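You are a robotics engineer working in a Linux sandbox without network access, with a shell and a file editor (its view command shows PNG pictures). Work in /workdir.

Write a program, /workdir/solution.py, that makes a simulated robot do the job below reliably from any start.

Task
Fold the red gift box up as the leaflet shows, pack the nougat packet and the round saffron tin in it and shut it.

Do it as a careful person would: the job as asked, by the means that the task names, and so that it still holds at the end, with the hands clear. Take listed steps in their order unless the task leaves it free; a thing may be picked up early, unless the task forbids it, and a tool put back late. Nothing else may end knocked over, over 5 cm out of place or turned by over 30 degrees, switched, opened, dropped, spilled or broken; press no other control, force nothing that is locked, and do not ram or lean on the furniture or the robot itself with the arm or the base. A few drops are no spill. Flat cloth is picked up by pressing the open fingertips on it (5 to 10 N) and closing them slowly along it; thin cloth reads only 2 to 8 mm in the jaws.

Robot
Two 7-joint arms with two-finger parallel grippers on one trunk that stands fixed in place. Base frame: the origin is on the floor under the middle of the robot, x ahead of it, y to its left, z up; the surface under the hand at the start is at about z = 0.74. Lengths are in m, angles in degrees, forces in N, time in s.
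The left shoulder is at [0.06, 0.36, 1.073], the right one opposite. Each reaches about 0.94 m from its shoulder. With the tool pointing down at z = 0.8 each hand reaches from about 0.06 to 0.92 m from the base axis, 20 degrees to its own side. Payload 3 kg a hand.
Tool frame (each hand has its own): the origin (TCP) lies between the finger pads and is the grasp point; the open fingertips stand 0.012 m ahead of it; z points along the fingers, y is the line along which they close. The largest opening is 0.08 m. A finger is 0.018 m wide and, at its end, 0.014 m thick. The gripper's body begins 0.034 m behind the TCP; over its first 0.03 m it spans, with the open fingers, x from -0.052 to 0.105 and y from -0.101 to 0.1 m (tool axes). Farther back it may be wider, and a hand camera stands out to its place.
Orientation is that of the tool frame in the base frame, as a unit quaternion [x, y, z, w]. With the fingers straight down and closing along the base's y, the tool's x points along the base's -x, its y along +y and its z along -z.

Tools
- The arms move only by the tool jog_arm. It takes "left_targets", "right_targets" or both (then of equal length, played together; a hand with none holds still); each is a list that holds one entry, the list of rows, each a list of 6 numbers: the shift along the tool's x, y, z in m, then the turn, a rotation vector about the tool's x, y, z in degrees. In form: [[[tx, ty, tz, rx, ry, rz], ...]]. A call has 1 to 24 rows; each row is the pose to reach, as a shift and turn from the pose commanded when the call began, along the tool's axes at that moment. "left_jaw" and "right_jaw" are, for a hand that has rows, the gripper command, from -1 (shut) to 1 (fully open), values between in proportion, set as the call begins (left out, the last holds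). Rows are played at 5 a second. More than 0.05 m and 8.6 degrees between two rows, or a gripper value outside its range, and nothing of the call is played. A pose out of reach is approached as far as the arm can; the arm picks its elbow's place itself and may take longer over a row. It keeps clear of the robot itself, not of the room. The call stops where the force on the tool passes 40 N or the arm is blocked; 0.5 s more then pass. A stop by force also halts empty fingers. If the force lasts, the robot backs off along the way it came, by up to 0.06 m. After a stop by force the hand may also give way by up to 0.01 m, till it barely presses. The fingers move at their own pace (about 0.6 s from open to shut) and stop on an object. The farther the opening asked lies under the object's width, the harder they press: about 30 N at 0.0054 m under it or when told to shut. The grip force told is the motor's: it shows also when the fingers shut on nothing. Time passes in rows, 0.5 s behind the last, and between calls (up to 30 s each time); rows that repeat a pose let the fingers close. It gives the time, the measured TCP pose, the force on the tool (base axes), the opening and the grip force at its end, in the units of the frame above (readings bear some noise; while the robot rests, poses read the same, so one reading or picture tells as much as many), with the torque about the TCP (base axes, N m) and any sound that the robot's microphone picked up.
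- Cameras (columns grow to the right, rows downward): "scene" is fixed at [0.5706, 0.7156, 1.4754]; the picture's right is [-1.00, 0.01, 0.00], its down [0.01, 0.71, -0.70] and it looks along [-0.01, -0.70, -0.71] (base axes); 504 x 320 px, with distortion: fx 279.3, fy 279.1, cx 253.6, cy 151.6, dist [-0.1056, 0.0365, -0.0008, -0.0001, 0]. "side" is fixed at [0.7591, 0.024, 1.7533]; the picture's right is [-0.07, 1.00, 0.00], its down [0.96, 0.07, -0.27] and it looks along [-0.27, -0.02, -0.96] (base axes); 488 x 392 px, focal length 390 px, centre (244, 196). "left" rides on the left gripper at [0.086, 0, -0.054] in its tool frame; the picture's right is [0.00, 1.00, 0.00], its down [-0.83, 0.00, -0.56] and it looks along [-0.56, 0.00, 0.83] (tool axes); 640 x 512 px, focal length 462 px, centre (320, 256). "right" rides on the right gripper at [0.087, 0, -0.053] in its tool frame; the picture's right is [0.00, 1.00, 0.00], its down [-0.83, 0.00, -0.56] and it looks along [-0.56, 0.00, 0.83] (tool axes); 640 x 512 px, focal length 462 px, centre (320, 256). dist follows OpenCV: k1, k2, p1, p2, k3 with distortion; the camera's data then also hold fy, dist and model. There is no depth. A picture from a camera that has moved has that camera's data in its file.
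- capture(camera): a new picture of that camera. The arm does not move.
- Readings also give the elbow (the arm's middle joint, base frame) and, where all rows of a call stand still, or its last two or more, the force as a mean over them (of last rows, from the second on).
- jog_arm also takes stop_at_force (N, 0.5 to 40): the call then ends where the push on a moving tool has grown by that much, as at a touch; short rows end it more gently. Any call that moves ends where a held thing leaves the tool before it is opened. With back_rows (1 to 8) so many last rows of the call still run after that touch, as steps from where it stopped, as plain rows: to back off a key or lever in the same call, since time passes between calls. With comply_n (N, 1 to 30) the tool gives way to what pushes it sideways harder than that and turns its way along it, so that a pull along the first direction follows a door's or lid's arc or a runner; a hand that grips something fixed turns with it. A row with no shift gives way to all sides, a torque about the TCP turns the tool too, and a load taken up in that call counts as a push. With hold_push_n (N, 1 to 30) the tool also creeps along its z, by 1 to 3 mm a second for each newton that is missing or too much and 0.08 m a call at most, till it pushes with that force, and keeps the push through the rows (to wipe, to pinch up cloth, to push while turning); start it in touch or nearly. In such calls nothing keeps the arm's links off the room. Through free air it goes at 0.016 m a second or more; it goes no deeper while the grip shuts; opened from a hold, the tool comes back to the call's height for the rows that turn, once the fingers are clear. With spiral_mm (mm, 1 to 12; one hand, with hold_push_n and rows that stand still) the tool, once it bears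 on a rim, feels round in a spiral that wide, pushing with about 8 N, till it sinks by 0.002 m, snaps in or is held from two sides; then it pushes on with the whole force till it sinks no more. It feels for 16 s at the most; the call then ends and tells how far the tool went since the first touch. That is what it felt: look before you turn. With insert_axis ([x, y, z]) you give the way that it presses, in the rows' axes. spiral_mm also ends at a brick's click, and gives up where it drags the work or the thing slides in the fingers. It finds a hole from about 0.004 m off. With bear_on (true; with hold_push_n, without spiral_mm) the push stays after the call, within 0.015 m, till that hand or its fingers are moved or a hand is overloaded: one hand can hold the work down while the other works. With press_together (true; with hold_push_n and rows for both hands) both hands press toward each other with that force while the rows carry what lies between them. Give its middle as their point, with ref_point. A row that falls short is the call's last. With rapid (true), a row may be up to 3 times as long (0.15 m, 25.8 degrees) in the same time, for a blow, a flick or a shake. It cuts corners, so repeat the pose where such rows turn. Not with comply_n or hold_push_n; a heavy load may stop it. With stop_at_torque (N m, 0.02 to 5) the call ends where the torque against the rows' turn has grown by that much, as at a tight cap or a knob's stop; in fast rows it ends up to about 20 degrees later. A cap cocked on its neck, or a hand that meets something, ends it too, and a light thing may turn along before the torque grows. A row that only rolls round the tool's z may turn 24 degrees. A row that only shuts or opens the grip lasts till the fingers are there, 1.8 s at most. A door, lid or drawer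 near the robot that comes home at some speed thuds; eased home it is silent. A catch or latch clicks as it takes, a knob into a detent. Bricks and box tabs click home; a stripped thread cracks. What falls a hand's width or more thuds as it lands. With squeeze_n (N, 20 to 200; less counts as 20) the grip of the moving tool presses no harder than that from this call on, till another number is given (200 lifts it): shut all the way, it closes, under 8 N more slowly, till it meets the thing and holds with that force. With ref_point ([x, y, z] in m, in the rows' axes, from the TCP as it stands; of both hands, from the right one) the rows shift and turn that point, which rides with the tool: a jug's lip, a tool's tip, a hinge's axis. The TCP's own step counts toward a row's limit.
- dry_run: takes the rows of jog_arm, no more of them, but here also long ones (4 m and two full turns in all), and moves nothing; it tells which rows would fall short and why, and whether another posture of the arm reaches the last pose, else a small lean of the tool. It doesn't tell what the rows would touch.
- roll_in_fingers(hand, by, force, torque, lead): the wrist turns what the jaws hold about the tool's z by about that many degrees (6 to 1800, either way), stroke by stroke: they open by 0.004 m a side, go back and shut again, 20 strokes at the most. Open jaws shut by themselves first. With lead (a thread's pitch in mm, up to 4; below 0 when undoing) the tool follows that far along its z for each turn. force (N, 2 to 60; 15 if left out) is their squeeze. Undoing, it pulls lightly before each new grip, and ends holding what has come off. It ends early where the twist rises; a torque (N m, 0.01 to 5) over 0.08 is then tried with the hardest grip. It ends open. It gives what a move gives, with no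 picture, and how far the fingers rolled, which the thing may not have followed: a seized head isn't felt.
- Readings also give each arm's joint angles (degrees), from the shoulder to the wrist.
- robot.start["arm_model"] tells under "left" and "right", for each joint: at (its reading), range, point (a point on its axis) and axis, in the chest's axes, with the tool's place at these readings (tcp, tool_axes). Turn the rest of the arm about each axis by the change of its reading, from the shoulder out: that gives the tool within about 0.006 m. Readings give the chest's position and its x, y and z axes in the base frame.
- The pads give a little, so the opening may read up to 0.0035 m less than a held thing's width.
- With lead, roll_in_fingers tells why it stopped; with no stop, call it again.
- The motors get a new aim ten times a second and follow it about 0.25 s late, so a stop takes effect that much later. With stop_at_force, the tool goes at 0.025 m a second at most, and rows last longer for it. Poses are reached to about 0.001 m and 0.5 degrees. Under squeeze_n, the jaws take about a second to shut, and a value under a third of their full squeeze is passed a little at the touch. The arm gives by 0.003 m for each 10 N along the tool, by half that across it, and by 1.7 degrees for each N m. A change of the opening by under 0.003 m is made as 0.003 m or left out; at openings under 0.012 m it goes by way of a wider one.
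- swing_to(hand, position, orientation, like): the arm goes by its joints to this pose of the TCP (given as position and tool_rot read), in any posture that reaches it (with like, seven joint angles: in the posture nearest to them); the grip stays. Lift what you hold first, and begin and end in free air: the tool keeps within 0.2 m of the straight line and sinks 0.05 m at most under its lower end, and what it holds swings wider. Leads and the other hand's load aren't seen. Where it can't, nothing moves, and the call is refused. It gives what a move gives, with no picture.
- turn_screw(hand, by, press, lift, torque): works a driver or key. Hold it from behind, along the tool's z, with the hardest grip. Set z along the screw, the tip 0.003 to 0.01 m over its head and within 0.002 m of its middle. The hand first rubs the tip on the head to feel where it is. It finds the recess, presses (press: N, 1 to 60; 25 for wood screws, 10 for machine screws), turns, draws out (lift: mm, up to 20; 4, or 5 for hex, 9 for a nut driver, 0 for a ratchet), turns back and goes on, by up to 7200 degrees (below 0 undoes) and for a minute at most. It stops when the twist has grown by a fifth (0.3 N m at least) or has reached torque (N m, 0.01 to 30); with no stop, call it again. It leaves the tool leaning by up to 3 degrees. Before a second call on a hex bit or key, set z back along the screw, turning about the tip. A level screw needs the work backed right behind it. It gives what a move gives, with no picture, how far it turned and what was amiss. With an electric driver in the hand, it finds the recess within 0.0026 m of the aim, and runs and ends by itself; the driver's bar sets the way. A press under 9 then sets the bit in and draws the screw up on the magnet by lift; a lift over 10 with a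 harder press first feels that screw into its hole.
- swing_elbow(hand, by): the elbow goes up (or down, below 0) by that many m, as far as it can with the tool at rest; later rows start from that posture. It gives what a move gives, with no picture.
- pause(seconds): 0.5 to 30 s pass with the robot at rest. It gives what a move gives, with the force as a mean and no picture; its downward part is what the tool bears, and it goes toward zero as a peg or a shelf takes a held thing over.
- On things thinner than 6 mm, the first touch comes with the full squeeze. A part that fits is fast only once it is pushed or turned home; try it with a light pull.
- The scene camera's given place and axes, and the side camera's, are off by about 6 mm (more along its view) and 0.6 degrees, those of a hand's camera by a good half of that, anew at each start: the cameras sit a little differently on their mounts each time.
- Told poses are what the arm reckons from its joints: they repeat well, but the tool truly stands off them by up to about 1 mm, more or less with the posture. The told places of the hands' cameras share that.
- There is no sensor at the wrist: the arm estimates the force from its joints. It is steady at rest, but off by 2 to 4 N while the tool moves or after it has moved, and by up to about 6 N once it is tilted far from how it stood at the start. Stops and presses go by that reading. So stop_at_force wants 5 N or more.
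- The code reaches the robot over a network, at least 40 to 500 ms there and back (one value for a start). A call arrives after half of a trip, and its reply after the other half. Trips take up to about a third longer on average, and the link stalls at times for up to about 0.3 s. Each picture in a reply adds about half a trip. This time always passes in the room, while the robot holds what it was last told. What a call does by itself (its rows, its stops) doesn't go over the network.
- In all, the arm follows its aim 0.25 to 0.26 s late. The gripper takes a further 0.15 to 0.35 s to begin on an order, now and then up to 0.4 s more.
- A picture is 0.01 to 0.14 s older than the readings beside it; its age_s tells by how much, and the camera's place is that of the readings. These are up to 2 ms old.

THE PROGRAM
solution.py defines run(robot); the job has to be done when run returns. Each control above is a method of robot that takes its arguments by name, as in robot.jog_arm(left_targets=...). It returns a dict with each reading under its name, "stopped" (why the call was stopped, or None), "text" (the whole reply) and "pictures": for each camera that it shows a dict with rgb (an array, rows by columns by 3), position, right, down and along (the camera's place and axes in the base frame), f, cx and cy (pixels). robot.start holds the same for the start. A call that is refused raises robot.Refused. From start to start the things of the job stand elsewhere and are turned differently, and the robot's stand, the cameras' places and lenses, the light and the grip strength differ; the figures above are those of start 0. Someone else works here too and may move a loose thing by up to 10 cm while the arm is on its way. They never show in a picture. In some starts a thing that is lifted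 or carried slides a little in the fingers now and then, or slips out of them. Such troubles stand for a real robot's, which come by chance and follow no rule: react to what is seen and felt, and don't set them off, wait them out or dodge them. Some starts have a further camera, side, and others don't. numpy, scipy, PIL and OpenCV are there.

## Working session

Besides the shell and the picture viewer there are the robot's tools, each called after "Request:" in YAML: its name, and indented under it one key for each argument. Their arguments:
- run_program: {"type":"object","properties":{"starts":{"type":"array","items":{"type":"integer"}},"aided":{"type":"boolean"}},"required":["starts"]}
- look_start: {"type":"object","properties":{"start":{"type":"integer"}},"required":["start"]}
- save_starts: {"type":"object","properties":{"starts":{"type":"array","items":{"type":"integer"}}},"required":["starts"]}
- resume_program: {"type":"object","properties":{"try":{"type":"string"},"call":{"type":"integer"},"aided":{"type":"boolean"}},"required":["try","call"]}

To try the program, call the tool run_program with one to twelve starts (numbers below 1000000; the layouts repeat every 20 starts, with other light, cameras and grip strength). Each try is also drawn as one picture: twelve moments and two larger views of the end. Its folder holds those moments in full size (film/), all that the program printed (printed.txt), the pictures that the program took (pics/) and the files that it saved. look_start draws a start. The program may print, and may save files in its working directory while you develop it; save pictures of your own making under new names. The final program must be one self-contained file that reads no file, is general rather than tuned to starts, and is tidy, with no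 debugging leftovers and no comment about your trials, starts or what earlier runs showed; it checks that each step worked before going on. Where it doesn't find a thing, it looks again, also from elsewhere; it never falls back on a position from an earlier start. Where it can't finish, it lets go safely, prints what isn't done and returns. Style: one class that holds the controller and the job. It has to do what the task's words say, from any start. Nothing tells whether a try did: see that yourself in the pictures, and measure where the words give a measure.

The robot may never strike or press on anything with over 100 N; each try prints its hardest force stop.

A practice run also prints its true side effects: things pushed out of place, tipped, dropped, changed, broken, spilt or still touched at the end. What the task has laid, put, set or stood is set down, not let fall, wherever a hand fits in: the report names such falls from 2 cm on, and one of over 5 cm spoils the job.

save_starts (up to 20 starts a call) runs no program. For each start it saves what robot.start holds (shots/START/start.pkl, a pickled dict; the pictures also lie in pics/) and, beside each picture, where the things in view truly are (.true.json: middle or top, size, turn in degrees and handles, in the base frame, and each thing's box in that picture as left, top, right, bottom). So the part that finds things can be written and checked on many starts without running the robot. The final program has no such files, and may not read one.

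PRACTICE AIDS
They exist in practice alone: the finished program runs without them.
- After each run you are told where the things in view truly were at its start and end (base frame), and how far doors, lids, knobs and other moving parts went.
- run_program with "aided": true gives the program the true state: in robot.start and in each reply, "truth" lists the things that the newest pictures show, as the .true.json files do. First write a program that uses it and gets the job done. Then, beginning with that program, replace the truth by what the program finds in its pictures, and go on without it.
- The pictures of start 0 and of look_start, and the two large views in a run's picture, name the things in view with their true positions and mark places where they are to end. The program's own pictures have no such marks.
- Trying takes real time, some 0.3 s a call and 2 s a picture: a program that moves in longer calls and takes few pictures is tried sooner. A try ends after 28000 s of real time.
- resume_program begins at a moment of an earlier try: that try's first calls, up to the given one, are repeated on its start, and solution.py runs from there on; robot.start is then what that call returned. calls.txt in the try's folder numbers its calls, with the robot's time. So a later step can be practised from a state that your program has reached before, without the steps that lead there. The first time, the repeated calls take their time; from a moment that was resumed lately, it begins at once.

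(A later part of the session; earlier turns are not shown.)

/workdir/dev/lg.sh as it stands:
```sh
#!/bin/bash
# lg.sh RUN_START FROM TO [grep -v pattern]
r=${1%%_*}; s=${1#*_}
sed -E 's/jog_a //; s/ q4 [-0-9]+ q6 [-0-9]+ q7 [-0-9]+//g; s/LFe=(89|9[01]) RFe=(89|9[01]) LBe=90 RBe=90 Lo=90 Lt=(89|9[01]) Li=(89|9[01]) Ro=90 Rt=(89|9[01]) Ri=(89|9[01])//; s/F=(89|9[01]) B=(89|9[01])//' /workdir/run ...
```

Request:
run_program:
  starts: [0,3,5,6,8,9,15,17]
  aided: true

```text
start 0: the program ran to its end; ended at 816 s after 419 calls; force stops 1, the hardest at 40 N; side effects: none; picture: runs/098_start0/film.png
truly, at the start (base frame, m): red gift box middle [0.552, 0.146, 0.741], turned -9.0 degrees; nougat packet middle [0.446, -0.228, 0.759], turned 36.0 degrees; red gift box inside top [0.552, 0.15, 0.742], turned -9.0 degrees; round saffron tin middle [0.508, -0.302, 0.758], turned 48.0 degrees; red gift box left back ear middle [0.458, 0.247, 0.741], turned to 0.0 degrees (shut 90.0, open 0.0); red gift box left outer wall middle [0.436, 0.164, 0.741], turned to -0.0 degrees (shut 90.0, open 0.0); red gift box back wall middle [0.565, 0.232, 0.741], turned to -0.0 degrees (shut 90.0, open 0.0); red gift box left wall top middle [0.403, 0.169, 0.741], turned to 0.0 degrees (shut 90.0, open 0.0); red gift box left lid wing middle [0.479, 0.334, 0.741], turned to 0.0 degrees (shut 90.0, open 0.0); gift board middle [0.475, -0.262, 0.744], turned 40.0 degrees; red gift box left inner wall middle [0.371, 0.174, 0.741], turned to 0.0 degrees (shut 90.0, open 0.0); red gift box lid middle [0.578, 0.317, 0.741], turned to 0.0 degrees (shut 90.0, open 0.0); red gift box left front ear middle [0.432, 0.078, 0.741], turned to -0.0 degrees (shut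 90.0, open 0.0); red gift box front wall middle [0.538, 0.061, 0.741], turned to 0.0 degrees (shut 90.0, open 0.0); red gift box right back ear middle [0.672, 0.214, 0.741], turned to 0.0 degrees (shut 90.0, open 0.0); red gift box tuck flap middle [0.591, 0.399, 0.741], turned to -0.0 degrees (shut 90.0, open 0.0)
truly, at the end (base frame, m): red gift box middle [0.487, 0.213, 0.741], turned -91.0 degrees; nougat packet middle [0.493, 0.244, 0.752], turned -1.0 degrees; red gift box inside top [0.491, 0.213, 0.742], turned -91.0 degrees; round saffron tin middle [0.486, 0.185, 0.751], turned 47.0 degrees; red gift box left wall top middle [0.489, 0.297, 0.803], turned to 93.1 degrees (shut 90.0, open 0.0); red gift box right wall top middle [0.485, 0.129, 0.803], turned to 90.8 degrees (shut 90.0, open 0.0); red gift box left lid wing middle [0.489, 0.289, 0.778], turned to 95.1 degrees (shut 90.0, open 0.0); red gift box left front ear middle [0.458, 0.298, 0.771], turned to 89.5 degrees (shut 90.0, open 0.0); red gift box left outer wall middle [0.489, 0.299, 0.772], turned to 89.6 degrees (shut 90.0, open 0.0); red gift box left inner wall middle [0.489, 0.294, 0.772], turned to 86.2 degrees (shut 90.0, open 0.0); red gift box lid middle [0.487, 0.213, 0.801], turned to 91.2 degrees (shut 90.0, open 0.0); red gift box right front ear middle [0.454, 0.13, 0.771], turned to 89.5 degrees (shut 90.0, open 0.0); red gift box right lid wing middle [0.485, 0.136, 0.778], turned to 90.9 degrees (shut 90.0, open 0.0); red gift box left back ear middle [0.52, 0.296, 0.77], turned to 89.5 degrees (shut 90.0, open 0.0); red gift box right outer wall middle [0.485, 0.127, 0.772], turned to 89.6 degrees (shut 90.0, open 0.0); red gift box right inner wall middle [0.486, 0.132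, 0.772], turned to 88.6 degrees (shut 90.0, open 0.0)
truly, parts that move: red gift box left back ear turns from 90 (shut) to 0 (open) degrees: 0 at the start, -22.3 to 155.7 on the way, 89.5 at the end; red gift box left outer wall turns from 90 (shut) to 0 (open) degrees: -0 at the start, -0.6 to 90.5 on the way, 89.6 at the end; red gift box back wall turns from 90 (shut) to 0 (open) degrees: -0 at the start, -0 to 149.9 on the way, 91 at the end; red gift box left wall top turns from 90 (shut) to 0 (open) degrees: 0 at the start, -0.4 to 94.2 on the way, 93.1 at the end; red gift box left lid wing turns from 90 (shut) to 0 (open) degrees: 0 at the start, 0 to 162.2 on the way, 95.1 at the end; red gift box left inner wall turns from 90 (shut) to 0 (open) degrees: 0 at the start, 0 to 141 on the way, 86.2 at the end; red gift box lid turns from 90 (shut) to 0 (open) degrees: 0 at the start, -28.5 to 91.5 on the way, 91.2 at the end; red gift box left front ear turns from 90 (shut) to 0 (open) degrees: -0 at the start, -23.4 to 162 on the way, 89.5 at the end
STOP 242 ['click_tabs:873', 'fold_side_wall:908', 'fold_left_wall:919'] stopped in row 2 (left hand): the force on the tool passed its limit at 40 N (the readings
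== 419 t816 end [+1 -2 +0] F=89 B=91 lid=91 tuck=88 LFe=90 RFe=90 LBe=90 RBe=90 Lo=90 Lt=93 Li=86 Ro=90 Rt=91 Ri=89 Lw=95 Rw=91 nou[-30   4  12] rou[29 -2 11]

start 3: the program ran to its end; ended at 842 s after 444 calls; force stops 0; side effects: none; picture: runs/098_start3/film.png
truly, at the start (base frame, m): red gift box middle [0.462, 0.219, 0.741], turned -78.0 degrees; nougat packet middle [0.469, -0.075, 0.76], turned -51.0 degrees; red gift box inside top [0.466, 0.22, 0.742], turned -78.0 degrees; round saffron tin middle [0.398, -0.141, 0.759], turned -39.0 degrees; gift board middle [0.436, -0.106, 0.746], turned -47.0 degrees; red gift box left back ear middle [0.523, 0.342, 0.741], turned to -0.0 degrees (shut 90.0, open 0.0); red gift box back wall middle [0.547, 0.237, 0.741], turned to -0.1 degrees (shut 90.0, open 0.0); red gift box left outer wall middle [0.438, 0.333, 0.741], turned to 0.0 degrees (shut 90.0, open 0.0); red gift box left lid wing middle [0.611, 0.354, 0.741], turned to -0.0 degrees (shut 90.0, open 0.0); red gift box left wall top middle [0.431, 0.366, 0.741], turned to -0.0 degrees (shut 90.0, open 0.0); red gift box lid middle [0.631, 0.255, 0.741], turned to 0.1 degrees (shut 90.0, open 0.0); red gift box left inner wall middle [0.424, 0.398, 0.741], turned to -0.0 degrees (shut 90.0, open 0.0); red gift box left front ear middle [0.356, 0.307, 0.741], turned to 0.0 degrees (shut 90.0, open 0.0); red gift box right inner wall middle [0.5, 0.04, 0.741], turned to -0.1 degrees (shut 90.0, open 0.0); red gift box front wall middle [0.377, 0.201, 0.741], turned to 0.0 degrees (shut 90.0, open 0.0); red gift box right back ear middle [0.568, 0.131, 0.741], turned to -0.0 degrees (shut 90.0, open 0.0)
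truly, at the end (base frame, m): red gift box middle [0.488, 0.21, 0.741], turned -90.0 degrees; nougat packet middle [0.477, -0.077, 0.759], turned -54.0 degrees; red gift box inside top [0.492, 0.21, 0.742], turned -90.0 degrees; round saffron tin middle [0.424, -0.118, 0.758], turned -40.0 degrees; red gift box tuck flap middle [0.542, 0.209, 0.941], turned to 2.4 degrees (shut 90.0, open 0.0); red gift box lid middle [0.544, 0.209, 0.858], turned to 1.0 degrees (shut 90.0, open 0.0); red gift box right lid wing middle [0.544, 0.109, 0.859], turned to 0.0 degrees (shut 90.0, open 0.0); red gift box left lid wing middle [0.544, 0.31, 0.859], turned to 1.0 degrees (shut 90.0, open 0.0); red gift box right wall top middle [0.488, 0.126, 0.803], turned to 92.8 degrees (shut 90.0, open 0.0); red gift box left wall top middle [0.488, 0.293, 0.803], turned to 89.7 degrees (shut 90.0, open 0.0); red gift box front wall middle [0.432, 0.21, 0.772], turned to 90.0 degrees (shut 90.0, open 0.0); red gift box back wall middle [0.544, 0.209, 0.772], turned to 89.5 degrees (shut 90.0, open 0.0); red gift box left inner wall middle [0.488, 0.29, 0.773], turned to 89.6 degrees (shut 90.0, open 0.0); red gift box right inner wall middle [0.488, 0.129, 0.772], turned to 86.5 degrees (shut 90.0, open 0.0); red gift box right front ear middle [0.457, 0.126, 0.77], turned to 89.8 degrees (shut 90.0, open 0.0); red gift box left front ear middle [0.457, 0.293, 0.77], turned to 89.5 degrees (shut 90.0, open 0.0)
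truly, parts that move: red gift box left back ear turns from 90 (shut) to 0 (open) degrees: -0 at the start, -26.2 to 154.8 on the way, 89.5 at the end; red gift box back wall turns from 90 (shut) to 0 (open) degrees: -0.1 at the start, -0.1 to 151.2 on the way, 89.5 at the end; red gift box left outer wall turns from 90 (shut) to 0 (open) degrees: 0 at the start, -0.6 to 90.4 on the way, 89.6 at the end; red gift box left lid wing turns from 90 (shut) to 0 (open) degrees: -0 at the start, -0 to 1.1 on the way, 1 at the end; red gift box left wall top turns from 90 (shut) to 0 (open) degrees: -0 at the start, -0.3 to 90.9 on the way, 89.7 at the end; red gift box lid turns from 90 (shut) to 0 (open) degrees: 0.1 at the start, 0 to 10.6 on the way, 1 at the end; red gift box left inner wall turns from 90 (shut) to 0 (open) degrees: -0 at the start, -0 to 139.6 on the way, 89.6 at the end; red gift box left front ear turns from 90 (shut) to 0 (open) degrees: 0 at the start, -13.3 to 162.8 on the way, 89.5 at the end
STOP 343 ['take_gift:961', 'pack:1023'] stopped in row 1 (right hand): the force on the tool changed by as much as was asked; the 
Looking again: stopped in row 1 (right hand): the force on the tool changed by as much as was asked; the commanded pose now lies on the row's line, as far along as the tool got
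STOP 361 ['take_gift:961', 'pack:1023'] stopped in row 1 (right hand): the force on the tool changed by as much as was asked; the 
Looking again: stopped in row 1 (right hand): the force on the tool changed by as much as was asked; the commanded pose now lies on the row's line, as far along as the tool got
STOP 379 ['take_gift:961', 'pack:1023'] stopped in row 1 (right hand): the force on the tool changed by as much as was asked; the 
Looking again: stopped in row 1 (right hand): the force on the tool changed by as much as was asked; the commanded pose now lies on the row's line, as far along as the tool got
STOP 397 ['take_gift:961', 'pack:1023'] stopped in row 1 (right hand): the force on the tool changed by as much as was asked; the 
Looking again: stopped in row 1 (right hand): the force on the tool changed by as much as was asked; the commanded pose now lies on the row's line, as far along as the tool got
STOP 415 ['take_gift:961', 'pack:1023'] stopped in row 1 (right hand): the force on the tool changed by as much as was asked; the 
Looking again: stopped in row 1 (right hand): the force on the tool changed by as much as was asked; the commanded pose now lies on the row's line, as far along as the tool got
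STOP 433 ['take_gift:961', 'pack:1023'] stopped in row 1 (right hand): the force on the tool changed by as much as was asked; the 
Looking again: stopped in row 1 (right hand): the force on the tool changed by as much as was asked; the commanded pose now lies on the row's line, as far along as the tool got
TROUBLE pack the nougat packet does not get into the box
== 444 t842 end [+0 -1 +0] F=90 B=90 LFe=90 RFe=90 LBe=90 RBe=90 Lo=90 Lt=90 Li=90 Ro=90 Rt=93 Ri=86 nou[287  -9  19] rou[329 -62  18]

start 5: the program ran to its end; ended at 375 s after 315 calls; force stops 0; side effects: none; picture: runs/098_start5/film.png
truly, at the start (base frame, m): red gift box middle [0.458, 0.129, 0.741], turned -120.0 degrees; nougat packet middle [0.509, -0.336, 0.759], turned 123.0 degrees; red gift box inside top [0.461, 0.127, 0.742], turned -120.0 degrees; round saffron tin middle [0.586, -0.277, 0.758], turned 135.0 degrees; red gift box left inner wall middle [0.549, 0.288, 0.741], turned to 0.0 degrees (shut 90.0, open 0.0); red gift box left wall top middle [0.533, 0.259, 0.741], turned to 0.0 degrees (shut 90.0, open 0.0); red gift box left back ear middle [0.586, 0.18, 0.741], turned to 0.0 degrees (shut 90.0, open 0.0); red gift box left outer wall middle [0.516, 0.23, 0.741], turned to -0.0 degrees (shut 90.0, open 0.0); gift board middle [0.544, -0.309, 0.744], turned 127.0 degrees; red gift box left lid wing middle [0.659, 0.129, 0.741], turned to 0.0 degrees (shut 90.0, open 0.0); red gift box left front ear middle [0.438, 0.265, 0.741], turned to -0.0 degrees (shut 90.0, open 0.0); red gift box back wall middle [0.533, 0.085, 0.741], turned to -0.0 degrees (shut 90.0, open 0.0); gift box leaflet middle [0.881, 0.085, 0.873], turned -101.0 degrees; red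 gift box lid middle [0.608, 0.043, 0.741], turned to -0.0 degrees (shut 90.0, open 0.0); red gift box front wall middle [0.383, 0.172, 0.741], turned to 0.0 degrees (shut 90.0, open 0.0); red gift box tuck flap middle [0.68, 0.002, 0.741], turned to -0.0 degrees (shut 90.0, open 0.0)
truly, at the end (base frame, m): red gift box middle [0.471, 0.241, 0.741], turned -40.0 degrees; nougat packet middle [0.509, -0.336, 0.759], turned 123.0 degrees; red gift box inside top [0.474, 0.244, 0.742], turned -40.0 degrees; round saffron tin middle [0.586, -0.277, 0.758], turned 135.0 degrees; red gift box right front ear middle [0.5, 0.107, 0.741], turned to 0.0 degrees (shut 90.0, open 0.0); red gift box left lid wing middle [0.504, 0.44, 0.741], turned to 0.2 degrees (shut 90.0, open 0.0); red gift box right wall top middle [0.587, 0.146, 0.741], turned to 0.0 degrees (shut 90.0, open 0.0); red gift box right outer wall middle [0.561, 0.167, 0.741], turned to -0.0 degrees (shut 90.0, open 0.0); red gift box right inner wall middle [0.612, 0.125, 0.741], turned to 0.0 degrees (shut 90.0, open 0.0); red gift box tuck flap middle [0.634, 0.438, 0.741], turned to -0.0 degrees (shut 90.0, open 0.0); red gift box lid middle [0.581, 0.375, 0.741], turned to 0.0 degrees (shut 90.0, open 0.0); red gift box left back ear middle [0.442, 0.376, 0.741], turned to 0.0 degrees (shut 90.0, open 0.0); red gift box front wall middle [0.416, 0.175, 0.741], turned to 0.0 degrees (shut 90.0, open 0.0); red gift box right back ear middle [0.609, 0.238, 0.741], turned to 0.2 degrees (shut 90.0, open 0.0); red gift box back wall middle [0.527, 0.308, 0.741], turned to -0.0 degrees (shut 90.0, open 0.0); red gift box right lid wing middle [0.66, 0.311, 0.741], turned to 0.0 degrees (shut 90.0, open 0.0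)
truly, parts that move: red gift box left inner wall turns from 90 (shut) to 0 (open) degrees: 0 at the start, 0 to 0 on the way, -0 at the end; red gift box left wall top turns from 90 (shut) to 0 (open) degrees: 0 at the start, 0 to 0 on the way, -0 at the end; red gift box left back ear turns from 90 (shut) to 0 (open) degrees: 0 at the start, 0 to 0 on the way, 0 at the end; red gift box left outer wall turns from 90 (shut) to 0 (open) degrees: -0 at the start, -0 to -0 on the way, 0 at the end; red gift box left lid wing turns from 90 (shut) to 0 (open) degrees: 0 at the start, 0 to 0.3 on the way, 0.2 at the end; red gift box left front ear turns from 90 (shut) to 0 (open) degrees: -0 at the start, -0 to -0 on the way, 0 at the end; red gift box back wall turns from 90 (shut) to 0 (open) degrees: -0 at the start, -0 to -0 on the way, -0 at the end; red gift box lid turns from 90 (shut) to 0 (open) degrees: -0 at the start, -0 to -0 on the way, 0 at the end
TROUBLE fetch_blank the flat box does not come to where both hands reach it
== 315 t375 end [+8 +7 -5]

start 6: the program ran to its end; ended at 853 s after 476 calls; force stops 1, the hardest at 40 N; side effects: none; picture: runs/098_start6/film.png
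truly, at the start (base frame, m): red gift box middle [0.495, 0.1, 0.741], turned -81.0 degrees; nougat packet middle [0.489, -0.337, 0.759], turned -150.0 degrees; red gift box inside top [0.499, 0.101, 0.742], turned -81.0 degrees; round saffron tin middle [0.435, -0.257, 0.758], turned -138.0 degrees; red gift box left lid wing middle [0.65, 0.228, 0.741], turned to 0.0 degrees (shut 90.0, open 0.0); red gift box lid middle [0.665, 0.128, 0.741], turned to -0.0 degrees (shut 90.0, open 0.0); red gift box back wall middle [0.581, 0.114, 0.741], turned to -0.0 degrees (shut 90.0, open 0.0); red gift box left back ear middle [0.561, 0.221, 0.741], turned to 0.0 degrees (shut 90.0, open 0.0); gift board middle [0.464, -0.3, 0.744], turned -146.0 degrees; red gift box tuck flap middle [0.747, 0.142, 0.741], turned to -0.0 degrees (shut 90.0, open 0.0); red gift box right lid wing middle [0.683, 0.029, 0.741], turned to 0.0 degrees (shut 90.0, open 0.0); red gift box left outer wall middle [0.476, 0.215, 0.741], turned to -0.0 degrees (shut 90.0, open 0.0); red gift box right back ear middle [0.597, 0.007, 0.741], turned to 0.0 degrees (shut 90.0, open 0.0); red gift box left wall top middle [0.47, 0.248, 0.741], turned to 0.0 degrees (shut 90.0, open 0.0); gift box leaflet middle [0.913, 0.098, 0.873], turned -77.0 degrees; red gift box left inner wall middle [0.465, 0.281, 0.741], turned to 0.0 degrees (shut 90.0, open 0.0)
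truly, at the end (base frame, m): red gift box middle [0.484, 0.214, 0.741], turned -91.0 degrees; nougat packet middle [0.491, 0.243, 0.752], turned 179.0 degrees; red gift box inside top [0.488, 0.214, 0.742], turned -91.0 degrees; round saffron tin middle [0.481, 0.186, 0.751], turned -142.0 degrees; red gift box left wall top middle [0.486, 0.298, 0.803], turned to 96.2 degrees (shut 90.0, open 0.0); red gift box right wall top middle [0.483, 0.13, 0.803], turned to 92.7 degrees (shut 90.0, open 0.0); red gift box left lid wing middle [0.485, 0.29, 0.778], turned to 93.6 degrees (shut 90.0, open 0.0); red gift box left outer wall middle [0.486, 0.3, 0.772], turned to 89.6 degrees (shut 90.0, open 0.0); red gift box left front ear middle [0.454, 0.298, 0.771], turned to 89.5 degrees (shut 90.0, open 0.0); red gift box left inner wall middle [0.486, 0.295, 0.772], turned to 83.2 degrees (shut 90.0, open 0.0); red gift box lid middle [0.484, 0.214, 0.801], turned to 91.2 degrees (shut 90.0, open 0.0); red gift box right front ear middle [0.451, 0.131, 0.771], turned to 89.5 degrees (shut 90.0, open 0.0); red gift box right lid wing middle [0.483, 0.137, 0.778], turned to 92.0 degrees (shut 90.0, open 0.0); red gift box left back ear middle [0.516, 0.297, 0.77], turned to 89.5 degrees (shut 90.0, open 0.0); red gift box right outer wall middle [0.483, 0.128, 0.772], turned to 89.6 degrees (shut 90.0, open 0.0); red gift box right inner wall middle [0.483, 0.133, 0.772], turned to 86.6 degrees (shut 90.0, open 0.0)
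truly, parts that move: red gift box left lid wing turns from 90 (shut) to 0 (open) degrees: 0 at the start, 0 to 159.8 on the way, 93.6 at the end; red gift box lid turns from 90 (shut) to 0 (open) degrees: -0 at the start, -25.8 to 91.5 on the way, 91.2 at the end; red gift box back wall turns from 90 (shut) to 0 (open) degrees: -0 at the start, -0 to 150.4 on the way, 91 at the end; red gift box left back ear turns from 90 (shut) to 0 (open) degrees: 0 at the start, -23.8 to 155.3 on the way, 89.5 at the end; red gift box tuck flap turns from 90 (shut) to 0 (open) degrees: -0 at the start, -33.7 to 123.5 on the way, 88.4 at the end; red gift box right lid wing turns from 90 (shut) to 0 (open) degrees: 0 at the start, 0 to 161.2 on the way, 92 at the end; red gift box left outer wall turns from 90 (shut) to 0 (open) degrees: -0 at the start, -0.7 to 90.5 on the way, 89.6 at the end; red gift box right back ear turns from 90 (shut) to 0 (open) degrees: 0 at the start, -23.8 to 155.5 on the way, 89.5 at the end
STOP 325 ['click_tabs:873', 'fold_side_wall:908', 'fold_right_wall:926'] stopped in row 4 (right hand): the force on the tool passed its limit at 40 N (the reading
Looking again: stopped in row 5 (right hand): the held thing left the tool; the commanded pose is now the measured one
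== 476 t853 end [+1 -1 -0] F=89 B=91 lid=91 tuck=88 LFe=90 RFe=90 LBe=90 RBe=90 Lo=90 Lt=96 Li=83 Ro=90 Rt=93 Ri=87 Lw=94 Rw=92 nou[-28   6  12] rou[29 -3 11]

start 8: the program ran to its end; ended at 519 s after 314 calls; force stops 0; side effects: none; picture: runs/098_start8/film.png
truly, at the start (base frame, m): red gift box middle [0.465, 0.233, 0.741], turned -112.0 degrees; nougat packet middle [0.464, -0.085, 0.759], turned 62.0 degrees; red gift box inside top [0.469, 0.231, 0.742], turned -112.0 degrees; round saffron tin middle [0.552, -0.125, 0.758], turned 74.0 degrees; gift board middle [0.505, -0.103, 0.744], turned 66.0 degrees; red gift box right lid wing middle [0.589, 0.074, 0.741], turned to 0.0 degrees (shut 90.0, open 0.0); red gift box left front ear middle [0.426, 0.365, 0.741], turned to -0.0 degrees (shut 90.0, open 0.0); red gift box left outer wall middle [0.509, 0.341, 0.741], turned to -0.0 degrees (shut 90.0, open 0.0); red gift box left wall top middle [0.521, 0.372, 0.741], turned to 0.0 degrees (shut 90.0, open 0.0); red gift box right back ear middle [0.504, 0.1, 0.741], turned to 0.0 degrees (shut 90.0, open 0.0); red gift box front wall middle [0.385, 0.265, 0.741], turned to 0.0 degrees (shut 90.0, open 0.0); red gift box left inner wall middle [0.533, 0.402, 0.741], turned to 0.0 degrees (shut 90.0, open 0.0); red gift box left back ear middle [0.585, 0.301, 0.741], turned to 0.0 degrees (shut 90.0, open 0.0); red gift box tuck flap middle [0.702, 0.137, 0.741], turned to -0.0 degrees (shut 90.0, open 0.0); red gift box back wall middle [0.546, 0.2, 0.741], turned to -0.0 degrees (shut 90.0, open 0.0); red gift box lid middle [0.625, 0.168, 0.741], turned to -0.0 degrees (shut 90.0, open 0.0)
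truly, at the end (base frame, m): red gift box middle [0.47, 0.241, 0.741], turned -39.0 degrees; nougat packet middle [0.464, -0.085, 0.759], turned 62.0 degrees; red gift box inside top [0.472, 0.244, 0.742], turned -39.0 degrees; round saffron tin middle [0.552, -0.125, 0.758], turned 74.0 degrees; red gift box right front ear middle [0.5, 0.106, 0.741], turned to 0.2 degrees (shut 90.0, open 0.0); red gift box left lid wing middle [0.501, 0.44, 0.741], turned to -0.0 degrees (shut 90.0, open 0.0); red gift box right wall top middle [0.587, 0.146, 0.741], turned to 0.0 degrees (shut 90.0, open 0.0); red gift box right outer wall middle [0.561, 0.167, 0.741], turned to 0.0 degrees (shut 90.0, open 0.0); red gift box right inner wall middle [0.612, 0.126, 0.741], turned to 0.0 degrees (shut 90.0, open 0.0); red gift box tuck flap middle [0.631, 0.439, 0.741], turned to 0.0 degrees (shut 90.0, open 0.0); red gift box lid middle [0.579, 0.375, 0.741], turned to 0.0 degrees (shut 90.0, open 0.0); red gift box left back ear middle [0.44, 0.375, 0.741], turned to 0.1 degrees (shut 90.0, open 0.0); red gift box front wall middle [0.415, 0.174, 0.741], turned to 0.0 degrees (shut 90.0, open 0.0); red gift box right back ear middle [0.608, 0.239, 0.741], turned to 0.0 degrees (shut 90.0, open 0.0); red gift box back wall middle [0.525, 0.309, 0.741], turned to -0.0 degrees (shut 90.0, open 0.0); gift board middle [0.505, -0.103, 0.744], turned 66.0 degrees
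truly, parts that move: red gift box right lid wing turns from 90 (shut) to 0 (open) degrees: 0 at the start, 0 to 0 on the way, -0 at the end; red gift box left front ear turns from 90 (shut) to 0 (open) degrees: -0 at the start, -0 to -0 on the way, 0 at the end; red gift box left outer wall turns from 90 (shut) to 0 (open) degrees: -0 at the start, -0 to 0.1 on the way, 0.1 at the end; red gift box left wall top turns from 90 (shut) to 0 (open) degrees: 0 at the start, 0 to 0 on the way, -0 at the end; red gift box right back ear turns from 90 (shut) to 0 (open) degrees: 0 at the start, 0 to 0 on the way, 0 at the end; red gift box front wall turns from 90 (shut) to 0 (open) degrees: 0 at the start, 0 to 0 on the way, 0 at the end; red gift box left inner wall turns from 90 (shut) to 0 (open) degrees: 0 at the start, 0 to 0 on the way, -0 at the end; red gift box left back ear turns from 90 (shut) to 0 (open) degrees: 0 at the start, 0 to 0.1 on the way, 0.1 at the end
TROUBLE fetch_blank the flat box does not come to where both hands reach it
== 314 t519 end [+8 +7 -4]

start 9: the program ran to its end; ended at 1144 s after 596 calls; force stops 6, the hardest at 40 N; side effects: none; picture: runs/098_start9/film.png
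truly, at the start (base frame, m): red gift box middle [0.414, 0.266, 0.741], turned -109.0 degrees; nougat packet middle [0.478, -0.16, 0.759], turned -114.0 degrees; red gift box inside top [0.418, 0.265, 0.742], turned -109.0 degrees; round saffron tin middle [0.386, -0.127, 0.758], turned -102.0 degrees; red gift box left outer wall middle [0.453, 0.377, 0.741], turned to -0.0 degrees (shut 90.0, open 0.0); red gift box left wall top middle [0.464, 0.408, 0.741], turned to 0.0 degrees (shut 90.0, open 0.0); red gift box left back ear middle [0.531, 0.34, 0.741], turned to 0.0 degrees (shut 90.0, open 0.0); red gift box left inner wall middle [0.474, 0.439, 0.741], turned to 0.0 degrees (shut 90.0, open 0.0); red gift box left front ear middle [0.369, 0.396, 0.741], turned to -0.0 degrees (shut 90.0, open 0.0); red gift box back wall middle [0.497, 0.237, 0.741], turned to -0.0 degrees (shut 90.0, open 0.0); red gift box left lid wing middle [0.612, 0.304, 0.741], turned to 0.0 degrees (shut 90.0, open 0.0); red gift box front wall middle [0.333, 0.294, 0.741], turned to 0.0 degrees (shut 90.0, open 0.0); red gift box lid middle [0.578, 0.209, 0.741], turned to -0.0 degrees (shut 90.0, open 0.0); gift board middle [0.435, -0.145, 0.744], turned -110.0 degrees; red gift box right back ear middle [0.46, 0.136, 0.741], turned to 0.0 degrees (shut 90.0, open 0.0); red gift box right outer wall middle [0.376, 0.155, 0.741], turned to -0.0 degrees (shut 90.0, open 0.0)
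truly, at the end (base frame, m): red gift box middle [0.486, 0.213, 0.741], turned -92.0 degrees; nougat packet middle [0.492, 0.242, 0.752], turned 179.0 degrees; red gift box inside top [0.49, 0.213, 0.742], turned -92.0 degrees; round saffron tin middle [0.485, 0.183, 0.751], turned -103.0 degrees; red gift box left wall top middle [0.489, 0.297, 0.803], turned to 93.6 degrees (shut 90.0, open 0.0); red gift box right wall top middle [0.484, 0.13, 0.803], turned to 88.3 degrees (shut 90.0, open 0.0); red gift box left lid wing middle [0.489, 0.289, 0.778], turned to 94.9 degrees (shut 90.0, open 0.0); red gift box left front ear middle [0.457, 0.298, 0.771], turned to 89.5 degrees (shut 90.0, open 0.0); red gift box left outer wall middle [0.489, 0.299, 0.772], turned to 89.6 degrees (shut 90.0, open 0.0); red gift box left inner wall middle [0.489, 0.294, 0.772], turned to 85.7 degrees (shut 90.0, open 0.0); red gift box lid middle [0.487, 0.213, 0.801], turned to 91.2 degrees (shut 90.0, open 0.0); red gift box right front ear middle [0.452, 0.131, 0.771], turned to 89.5 degrees (shut 90.0, open 0.0); red gift box right lid wing middle [0.484, 0.138, 0.778], turned to 95.3 degrees (shut 90.0, open 0.0); red gift box left back ear middle [0.52, 0.296, 0.77], turned to 89.5 degrees (shut 90.0, open 0.0); red gift box right outer wall middle [0.484, 0.127, 0.772], turned to 89.6 degrees (shut 90.0, open 0.0); red gift box right inner wall middle [0.484, 0.132, 0.773], turned to 91.0 degrees (shut 90.0, open 0.0)
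truly, parts that move: red gift box left outer wall turns from 90 (shut) to 0 (open) degrees: -0 at the start, -0.6 to 90.5 on the way, 89.6 at the end; red gift box left wall top turns from 90 (shut) to 0 (open) degrees: 0 at the start, -0.3 to 94.6 on the way, 93.6 at the end; red gift box left back ear turns from 90 (shut) to 0 (open) degrees: 0 at the start, -21.7 to 154.6 on the way, 89.5 at the end; red gift box left inner wall turns from 90 (shut) to 0 (open) degrees: 0 at the start, 0 to 141 on the way, 85.7 at the end; red gift box left front ear turns from 90 (shut) to 0 (open) degrees: -0 at the start, -20.8 to 160.9 on the way, 89.5 at the end; red gift box back wall turns from 90 (shut) to 0 (open) degrees: -0 at the start, -0 to 149.7 on the way, 90.9 at the end; red gift box left lid wing turns from 90 (shut) to 0 (open) degrees: 0 at the start, 0 to 165.4 on the way, 94.9 at the end; red gift box front wall turns from 90 (shut) to 0 (open) degrees: 0 at the start, 0 to 146.7 on the way, 89.4 at the end
STOP 56 ['drag_blank:536', 'fetch_blank:578'] stopped in row 6 (left hand): the force on the tool passed its limit at 40 N (the readings
STOP 78 ['drag_blank:536', 'fetch_blank:578'] stopped in row 6 (left hand): the force on the tool passed its limit at 40 N (the readings
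STOP 100 ['drag_blank:536', 'fetch_blank:578'] stopped in row 6 (left hand): the force on the tool passed its limit at 40 N (the readings
STOP 122 ['drag_blank:536', 'fetch_blank:578'] stopped in row 6 (left hand): the force on the tool passed its limit at 40 N (the readings
STOP 148 ['drag_blank:536', 'fetch_blank:578'] stopped in row 2 (left hand): the force on the tool passed its limit at 40 N (the readings
STOP 468 ['click_tabs:873', 'fold_side_wall:908', 'fold_right_wall:926'] stopped in row 3 (right hand): the force on the tool passed its limit at 40 N (the reading
== 596 t1144 end [+2 -1 -0] F=89 B=91 lid=91 tuck=88 LFe=90 RFe=90 LBe=90 RBe=90 Lo=90 Lt=94 Li=86 Ro=90 Rt=88 Ri=91 Lw=95 Rw=95 nou[-27   4  12] rou[32 -1 11]

start 15: the program ran to its end; ended at 993 s after 503 calls; force stops 0; side effects: none; picture: runs/098_start15/film.png
truly, at the start (base frame, m): red gift box middle [0.44, 0.193, 0.741], turned -81.0 degrees; nougat packet middle [0.409, -0.1, 0.759], turned -32.0 degrees; red gift box inside top [0.444, 0.193, 0.742], turned -81.0 degrees; round saffron tin middle [0.364, -0.186, 0.758], turned -20.0 degrees; red gift box left back ear middle [0.508, 0.312, 0.741], turned to 0.0 degrees (shut 90.0, open 0.0); red gift box left lid wing middle [0.597, 0.318, 0.741], turned to 0.0 degrees (shut 90.0, open 0.0); red gift box back wall middle [0.526, 0.206, 0.741], turned to -0.0 degrees (shut 90.0, open 0.0); red gift box lid middle [0.611, 0.218, 0.741], turned to -0.0 degrees (shut 90.0, open 0.0); red gift box left outer wall middle [0.423, 0.308, 0.741], turned to -0.0 degrees (shut 90.0, open 0.0); red gift box left wall top middle [0.418, 0.341, 0.741], turned to 0.0 degrees (shut 90.0, open 0.0); red gift box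 left inner wall middle [0.413, 0.374, 0.741], turned to 0.0 degrees (shut 90.0, open 0.0); red gift box tuck flap middle [0.693, 0.231, 0.741], turned to -0.0 degrees (shut 90.0, open 0.0); red gift box left front ear middle [0.34, 0.287, 0.741], turned to -0.0 degrees (shut 90.0, open 0.0); red gift box right back ear middle [0.541, 0.098, 0.741], turned to 0.0 degrees (shut 90.0, open 0.0); gift board middle [0.388, -0.14, 0.744], turned -28.0 degrees; red gift box right lid wing middle [0.627, 0.119, 0.741], turned to 0.0 degrees (shut 90.0, open 0.0)
truly, at the end (base frame, m): red gift box middle [0.486, 0.209, 0.741], turned -93.0 degrees; nougat packet middle [0.493, 0.239, 0.752], turned -2.0 degrees; red gift box inside top [0.49, 0.209, 0.742], turned -93.0 degrees; round saffron tin middle [0.483, 0.182, 0.751], turned -24.0 degrees; red gift box left wall top middle [0.49, 0.293, 0.803], turned to 89.9 degrees (shut 90.0, open 0.0); red gift box right wall top middle [0.482, 0.126, 0.803], turned to 93.6 degrees (shut 90.0, open 0.0); red gift box left lid wing middle [0.49, 0.286, 0.778], turned to 90.5 degrees (shut 90.0, open 0.0); red gift box left front ear middle [0.458, 0.294, 0.771], turned to 89.5 degrees (shut 90.0, open 0.0); red gift box left outer wall middle [0.49, 0.295, 0.772], turned to 89.6 degrees (shut 90.0, open 0.0); red gift box left inner wall middle [0.49, 0.29, 0.773], turned to 89.5 degrees (shut 90.0, open 0.0); red gift box lid middle [0.487, 0.209, 0.801], turned to 91.5 degrees (shut 90.0, open 0.0); red gift box right front ear middle [0.451, 0.127, 0.771], turned to 89.5 degrees (shut 90.0, open 0.0); red gift box right lid wing middle [0.483, 0.134, 0.778], turned to 95.5 degrees (shut 90.0, open 0.0); red gift box left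 back ear middle [0.521, 0.291, 0.77], turned to 89.5 degrees (shut 90.0, open 0.0); red gift box right outer wall middle [0.482, 0.123, 0.772], turned to 89.6 degrees (shut 90.0, open 0.0); red gift box right inner wall middle [0.483, 0.128, 0.772], turned to 85.7 degrees (shut 90.0, open 0.0)
truly, parts that move: red gift box left back ear turns from 90 (shut) to 0 (open) degrees: 0 at the start, -24.3 to 155.3 on the way, 89.5 at the end; red gift box left lid wing turns from 90 (shut) to 0 (open) degrees: 0 at the start, 0 to 159 on the way, 90.5 at the end; red gift box back wall turns from 90 (shut) to 0 (open) degrees: -0 at the start, -0 to 150.6 on the way, 90.7 at the end; red gift box lid turns from 90 (shut) to 0 (open) degrees: -0 at the start, -19.1 to 91.5 on the way, 91.5 at the end; red gift box left outer wall turns from 90 (shut) to 0 (open) degrees: -0 at the start, -0.6 to 90.5 on the way, 89.6 at the end; red gift box left wall top turns from 90 (shut) to 0 (open) degrees: 0 at the start, -0.3 to 91.4 on the way, 89.9 at the end; red gift box left inner wall turns from 90 (shut) to 0 (open) degrees: 0 at the start, 0 to 140.8 on the way, 89.5 at the end; red gift box tuck flap turns from 90 (shut) to 0 (open) degrees: -0 at the start, -33.6 to 123.2 on the way, 88.1 at the end
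Looking again: the saffron tin is no longer where it was
== 503 t993 end [+1 -0 -0] F=89 B=91 lid=92 tuck=88 LFe=90 RFe=90 LBe=90 RBe=90 Lo=90 Lt=90 Li=90 Ro=90 Rt=94 Ri=86 Lw=90 Rw=96 nou[-29   5  12] rou[28 -2 11]

start 17: the program ran to its end; ended at 687 s after 391 calls; force stops 0; side effects: none; picture: runs/098_start17/film.png
truly, at the start (base frame, m): red gift box middle [0.436, 0.295, 0.741], turned -136.0 degrees; nougat packet middle [0.452, -0.044, 0.759], turned 30.0 degrees; red gift box inside top [0.439, 0.292, 0.742], turned -136.0 degrees; round saffron tin middle [0.506, -0.124, 0.758], turned 42.0 degrees; red gift box front wall middle [0.376, 0.358, 0.741], turned to 0.0 degrees (shut 90.0, open 0.0); red gift box right front ear middle [0.299, 0.282, 0.741], turned to -0.0 degrees (shut 90.0, open 0.0); red gift box right outer wall middle [0.352, 0.214, 0.741], turned to -0.0 degrees (shut 90.0, open 0.0); red gift box left front ear middle [0.455, 0.432, 0.741], turned to -0.0 degrees (shut 90.0, open 0.0); red gift box back wall middle [0.497, 0.232, 0.741], turned to -0.0 degrees (shut 90.0, open 0.0); red gift box left outer wall middle [0.521, 0.376, 0.741], turned to -0.0 degrees (shut 90.0, open 0.0); red gift box right wall top middle [0.328, 0.191, 0.741], turned to 0.0 degrees (shut 90.0, open 0.0); red gift box left wall top middle [0.545, 0.399, 0.741], turned to 0.0 degrees (shut 90.0, open 0.0); red gift box right back ear middle [0.418, 0.159, 0.741], turned to 0.0 degrees (shut 90.0, open 0.0); red gift box left back ear middle [0.574, 0.308, 0.741], turned to 0.0 degrees (shut 90.0, open 0.0); red gift box right inner wall middle [0.304, 0.168, 0.741], turned to 0.0 degrees (shut 90.0, open 0.0); red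 gift box left inner wall middle [0.569, 0.422, 0.741], turned to 0.0 degrees (shut 90.0, open 0.0)
truly, at the end (base frame, m): red gift box middle [0.498, 0.315, 0.741], turned -78.0 degrees; nougat packet middle [0.452, -0.044, 0.759], turned 30.0 degrees; red gift box inside top [0.502, 0.316, 0.742], turned -78.0 degrees; round saffron tin middle [0.506, -0.124, 0.758], turned 42.0 degrees; red gift box tuck flap middle [0.55, 0.326, 0.94], turned to 3.1 degrees (shut 90.0, open 0.0); red gift box right lid wing middle [0.573, 0.228, 0.859], turned to 0.0 degrees (shut 90.0, open 0.0); red gift box lid middle [0.552, 0.327, 0.858], turned to 0.7 degrees (shut 90.0, open 0.0); red gift box left lid wing middle [0.531, 0.425, 0.859], turned to 1.0 degrees (shut 90.0, open 0.0); red gift box left wall top middle [0.481, 0.397, 0.803], turned to 90.5 degrees (shut 90.0, open 0.0); red gift box right inner wall middle [0.534, 0.146, 0.773], turned to 36.5 degrees (shut 90.0, open 0.0); red gift box front wall middle [0.443, 0.304, 0.772], turned to 90.7 degrees (shut 90.0, open 0.0); red gift box left front ear middle [0.45, 0.391, 0.77], turned to 89.5 degrees (shut 90.0, open 0.0); red gift box left inner wall middle [0.481, 0.394, 0.772], turned to 88.8 degrees (shut 90.0, open 0.0); red gift box left outer wall middle [0.48, 0.399, 0.772], turned to 89.6 degrees (shut 90.0, open 0.0); red gift box right front ear middle [0.485, 0.228, 0.77], turned to 92.2 degrees (shut 90.0, open 0.0); red gift box left back ear middle [0.511, 0.404, 0.77], turned to 89.5 degrees (shut 90.0, open 0.0)
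truly, parts that move: red gift box front wall turns from 90 (shut) to 0 (open) degrees: 0 at the start, 0 to 146.9 on the way, 90.7 at the end; red gift box right front ear turns from 90 (shut) to 0 (open) degrees: -0 at the start, -21.4 to 160.8 on the way, 92.2 at the end; red gift box right outer wall turns from 90 (shut) to 0 (open) degrees: -0 at the start, -7.6 to 30 on the way, 9 at the end; red gift box left front ear turns from 90 (shut) to 0 (open) degrees: -0 at the start, -21.4 to 159.8 on the way, 89.5 at the end; red gift box back wall turns from 90 (shut) to 0 (open) degrees: -0 at the start, -0 to 150.9 on the way, 89.9 at the end; red gift box left outer wall turns from 90 (shut) to 0 (open) degrees: -0 at the start, -0.6 to 90.5 on the way, 89.6 at the end; red gift box right wall top turns from 90 (shut) to 0 (open) degrees: 0 at the start, -0.4 to 8.9 on the way, -0.3 at the end; red gift box left wall top turns from 90 (shut) to 0 (open) degrees: 0 at the start, -0.3 to 91.1 on the way, 90.5 at the end
TROUBLE fold_right_wall the tabs of a side wall do not click in
== 391 t686 end [+0 -1 -0] F=91 B=90 tuck=3 LFe=90 RFe=92 LBe=90 RBe=90 Lo=90 Lt=90 Li=89 Ro=9 Ri=36
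```

```bash
cd /workdir; cp -r src src_098 2>/dev/null; for s in 5 8 9; do echo "== $s"; grep -E "^   fit|^#[0-9]+ (swing|jog_a press)" runs/098_start$s/log.txt | grep -E "  l \[|swing|press" | cut -c1-46 | head -24 | sed 's/  */ /g' | tr '\n' ';'; echo; done; W=200 dev/lg.sh 98_5 276 315 'pause|captu|left$|scene' | sed -E 's/>> stopped in row ([0-9]+)[^[]*/STOP \1 /' | cut -c1-130
```

```text
== 5
 fit 778 [ 458. 129.6 -120.1] [+0 +0 +0] ; fit 760 [434.6 260.6 -74.6] [+1 +0 +1] l [; fit 786 [471.3 242.2 -40.3] [+1 -1 +0] l [; fit 787 [471.1 242. -40.1] [+1 -1 +0] l [; fit 786 [471. 242.5 -40.1] [+0 -0 +0] l [; fit 787 [470.8 241.9 -40. ] [+1 -1 -0] l [; fit 787 [470.8 241.9 -39.9] [+1 -1 -0] l [; fit 787 [470.9 242. -40. ] [+1 -1 +0] l [; fit 786 [471. 242.1 -40. ] [+1 -1 -0] l [; fit 783 [471.1 241.9 -40. ] [+0 -1 -0] l [;
== 8
 fit 813 [ 465.6 233.1 -112.3] [+0 -1 +0] ; fit 746 [440.7 275.3 -75.2] [+0 -1 +0] l [; fit 750 [471.5 241.4 -39.6] [-0 -1 +1] l [; fit 746 [471.5 241.5 -39.6] [-0 -1 +1] l [; fit 749 [471.4 241.4 -39.6] [-0 -1 +1] l [; fit 747 [471.2 241.7 -39.6] [-0 -1 +1] l [; fit 748 [470.8 241.4 -39.6] [-0 -1 +1] l [; fit 747 [470.9 241.5 -39.5] [-0 -1 +1] l [; fit 743 [470.8 241.2 -39.5] [-1 -1 +1] l [; fit 749 [470.9 241.2 -39.5] [-1 -1 +1] l [;
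== 9
 fit 788 [ 414.9 266.2 -109.1] [+1 -1 +0] ; fit 714 [430.7 278.3 -73.4] [+0 -1 -1] l [; fit 715 [430.7 278.3 -73.5] [+0 -1 -1] l [; fit 756 [430.5 278.3 -73.4] [+0 -1 -1] l [; fit 767 [430.7 278.2 -73.5] [-0 -1 -1] l [; fit 769 [430.8 278.2 -73.4] [-0 -1 -1] l [; fit 771 [430.6 278.3 -73.5] [+0 -1 -1] l [; fit 769 [468. 242.5 -39. ] [+0 -0 +0] l [; fit 770 [467.8 241.9 -38.9] [-1 -0 -0] l [;#231 swing swing:257 | l p[ 0 64 211] F[-2 ;#232 swing swing:257 | r p[ 27 -140 212] F[2;#234 jog_a press:276 | l p[ 0 39 17] F[-4 -1 1;#235 jog_a press:276 | l p[ 0 39 16] F[-6 -2 2;#262 swing set_elbow:270 | l p[-15 303 112] F[;#264 jog_a press:276 | r p[173 1 17] F[ 0 ;#265 jog_a press:276 | r p[173 1 16] F[-1 -;#266 jog_a press:276 | r p[173 1 16] F[-2 -;#300 swing set_elbow:270 | l p[-30 -70 281] F[;#307 jog_a press:276 | r p[173 0 16] F[ 0 -;#308 jog_a press:276 | r p[173 0 16] F[ 1 -;#309 jog_a press:276 | r p[173 0 16] F[ 2 -;#311 swing set_elbow:270 | l p[-30 -80 112] F[;#324 swing set_elbow:270 | l p[-149 -72 122];#334 swing set_elbow:270 | l p[-151 -71 121];
#276 drag_blank:536 l p[-93 250 18] F[-1 0 1] w0 r p[155 -82 18] F[2 0 0] w0 [+0 -1 -0]
#277 feel_mat:286 l p[-93 250 13] F[0 -2 8] w0
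#278 feel_mat:286 r p[155 -82 12] F[1 -3 3] w0
#279 drag_blank:540 l p[-93 250 13] F[0 -1 2] w0 r p[155 -82 12] F[1 -1 -1] w0
#280 drag_blank:541 l p[-113 226 13] F[1 0 -1] w0 r p[146 -72 12] F[1 1 0] w0
#281 drag_blank:543 l p[-86 243 173] F[0 -1 0] w0 r p[148 -75 172] F[1 -1 -2] w0 [+8 +7 -5]
#286 hover:458 l p[-78 111 180] F[-1 0 1] w0 r p[94 -98 179] F[1 0 -1] w0 [-1 -2 -0]
#290 hover:458 l p[-78 110 180] F[0 -1 0] w0 r p[94 -98 180] F[2 -2 0] w0
#294 hover:458 l p[-79 110 180] F[0 1 0] w0 r p[94 -98 180] F[2 0 -1] w0
#298 hover:458 l p[-93 250 152] F[0 -1 0] w0 r p[154 -82 151] F[0 -1 0] w0 [+0 -1 -0]
#302 drag_blank:536 l p[-93 250 52] F[0 -1 1] w0 r p[155 -82 51] F[-1 -2 1] w0 [+1 -1 -0]
#306 drag_blank:536 l p[-93 249 18] F[-1 1 2] w0 r p[155 -82 18] F[2 1 0] w0 [-0 -1 -0]
#307 feel_mat:286 l p[-93 250 13] F[-1 -2 7] w0
#308 feel_mat:286 r p[154 -82 12] F[2 -1 3] w0
#309 drag_blank:540 l p[-93 250 13] F[0 0 2] w0 r p[154 -82 12] F[2 1 -1] w0
#310 drag_blank:541 l p[-114 226 13] F[1 2 -1] w0 r p[146 -71 12] F[1 -2 0] w0
#311 drag_blank:543 l p[-86 243 173] F[-1 1 -1] w0 r p[148 -75 172] F[1 0 -2] w0 [+8 +7 -5] TROUBLE fetch_blank the flat box does 
#312 clear_hands:1178 l p[-86 243 173] F[-1 1 0] w30
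#313 rise:292 l p[-86 242 250] F[1 0 0] w30
#314 clear_hands:1178 r p[148 -75 172] F[1 0 -1] w30
#315 rise:292 r p[148 -75 249] F[1 -1 -2] w30
```

```bash
cd /workdir; W=330 dev/lg.sh 98_3 333 346 'pause' | sed -E 's/(F|B|LFe|RFe|LBe|RBe|Lo|Lt|Li|Ro|Rt|Ri)=[0-9]+ //g; s/>> stopped in row ([0-9]+)[^[]*/STOP \1 /' | cut -c1-170; echo; W=330 dev/lg.sh 98_17 325 362 'pause|feel_edge:6[0-9]+ r p\[2[23][0-9] -[12][09] 1[345]\] F\[[-0-9 ]*\] w0 *$' | sed -E 's/(F|B|LFe|RFe|LBe|RBe|Lo|Lt|Li)=[0-9]+ //g; s/>> stopped in row ([0-9]+)[^[]*/STOP \1 /' | cut -c1-150
```

```text
#333 find_gift:935 r p[399 -19 329] F[2 1 0] w68 [-0 -2 +0] nou[287 -13 19] rou[349 -87 18]
#335 find_gift:936 right spot 0.21 [477.6 -77. 126. ] [-0.6 0. ]
#336 take_gift:954 r p[278 -18 119] F[2 0 1] w68
#338 sight_gift:943 right spot 0.33 [476.5 -77.4 126. ] [0.5 0.4]
#339 take_gift:958 r p[278 -20 62] F[-1 -1 2] w68 [-0 -2 +0] nou[287 -13 19] rou[331 -63 18]
#341 sight_gift:943 right spot 0.36 [477.5 -78.5 126. ] [-0.5 1.5]
#342 take_gift:960 r p[279 -19 58] F[1 0 2] w68
#343 take_gift:961 r p[279 -19 39] F[1 1 2] w68 STOP 1 
#344 rise:292 r p[279 -19 190] F[4 0 0] w68
#345 locate_box:987 r p[105 -85 146] F[2 1 1] w68

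#325 fold_side_wall:894 r p[233 -20 142] F[-1 0 -1] w0
#327 refit:418 left
#328 refit:418 right fit 34 [498.7 315.6 -77.9] [+1 +0 -0] F=9
#329 fold_side_wall:896 r p[234 -20 72] F[1 0 0] w0 [+1 +0 -0] tuck=3 Li=89
#330 feel_edge:663 r p[237 -21 18] F[0 -1 0] w0
#331 feel_mat:286 r p[238 -20 12] F[-2 0 -1] w0
#332 feel_edge:665 r p[233 -20 13] F[1 1 -1] w0
#333 feel_edge:668 r p[232 -20 14] F[2 1 -2] w0
#334 feel_edge:668 r p[231 -20 14] F[-1 1 -1] w0
#335 feel_edge:668 r p[230 -20 14] F[-1 1 -1] w0
#336 feel_edge:668 r p[229 -20 14] F[-1 1 -1] w0
#337 feel_edge:668 r p[228 -20 14] F[2 1 0] w0 [-0 +0 -0] tuck=3 Li=89
#338 feel_edge:668 r p[228 -20 14] F[4 1 0] w0
#339 feel_edge:668 r p[228 -19 14] F[4 1 0] w0
#340 feel_edge:668 r p[227 -19 14] F[5 1 0] w0 [-1 +1 -0] tuck=3 Li=89
#341 feel_edge:668 r p[227 -19 14] F[6 1 1] w0 felt -0.3 low 0.1 [-1 +1 -0] F=9
#342 lift_edge:698 r p[210 -21 50] F[-1 2 -1] w0 [-0 +0 -0] tuck=3 Li=89
#343 lift_edge:700 r p[232 -20 13] F[1 1 0] w0
#344 lift_edge:703 r p[227 -19 13] F[5 0 -2] w0 [-1 +1 -0] tuck=3 Li=89
#345 lift_edge:705 r p[176 -21 66] F[-1 1 0] w0 [-1 +1 -0] tuck=3 Rt=8 Ri=72
#347 bare:429 right shows card 0.00 mat 1.00 edge 0.00
#348 fold_side_wall:902 r p[140 -4 102] F[0 1 -1] w0 [-0 +0 -0] tuck=3 Ro=30 Rt=9 Ri=69
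#349 fold_side_wall:902 r p[133 -4 108] F[0 1 -1] w14 [-0 +0 -0] tuck=3 Ro=10 Ri=37
#350 fold_side_wall:902 r p[121 -4 113] F[-1 1 0] w28
#351 fold_side_wall:902 r p[104 -3 110] F[-1 -1 0] w42
#352 fold_side_wall:902 r p[78 -3 79] F[1 2 0] w52
#353 fold_side_wall:906 r p[63 -3 70] F[1 0 0] w52
#354 fold_side_wall:906 r p[67 -3 51] F[0 2 -1] w44
#355 fold_side_wall:906 r p[71 -3 40] F[0 2 1] w32
#356 fold_side_wall:906 r p[77 -3 35] F[0 -2 -2] w22
#357 fold_side_wall:906 r p[81 -3 34] F[-1 1 0] w13
#358 click_tabs:875 r p[84 -3 34] F[-1 1 -1] w9
#359 click_tabs:873 r p[83 -1 16] F[0 2 15] w9 [-0 +0 -0] tuck=3 Ro=9 Ri=37
#360 click_tabs:873 r p[81 0 16] F[0 -2 27] w9 [-0 +0 -0] tuck=3 Ro=8 Ri=37
#361 click_tabs:873 r p[80 0 16] F[-1 -1 27] w9 [-1 -1 -0] tuck=3 Ro=8 Ri=37
#362 click_tabs:875 r p[81 0 16] F[-1 1 26] w7 [-1 -1 -0] tuck=3 Ro=9 Ri=37
```

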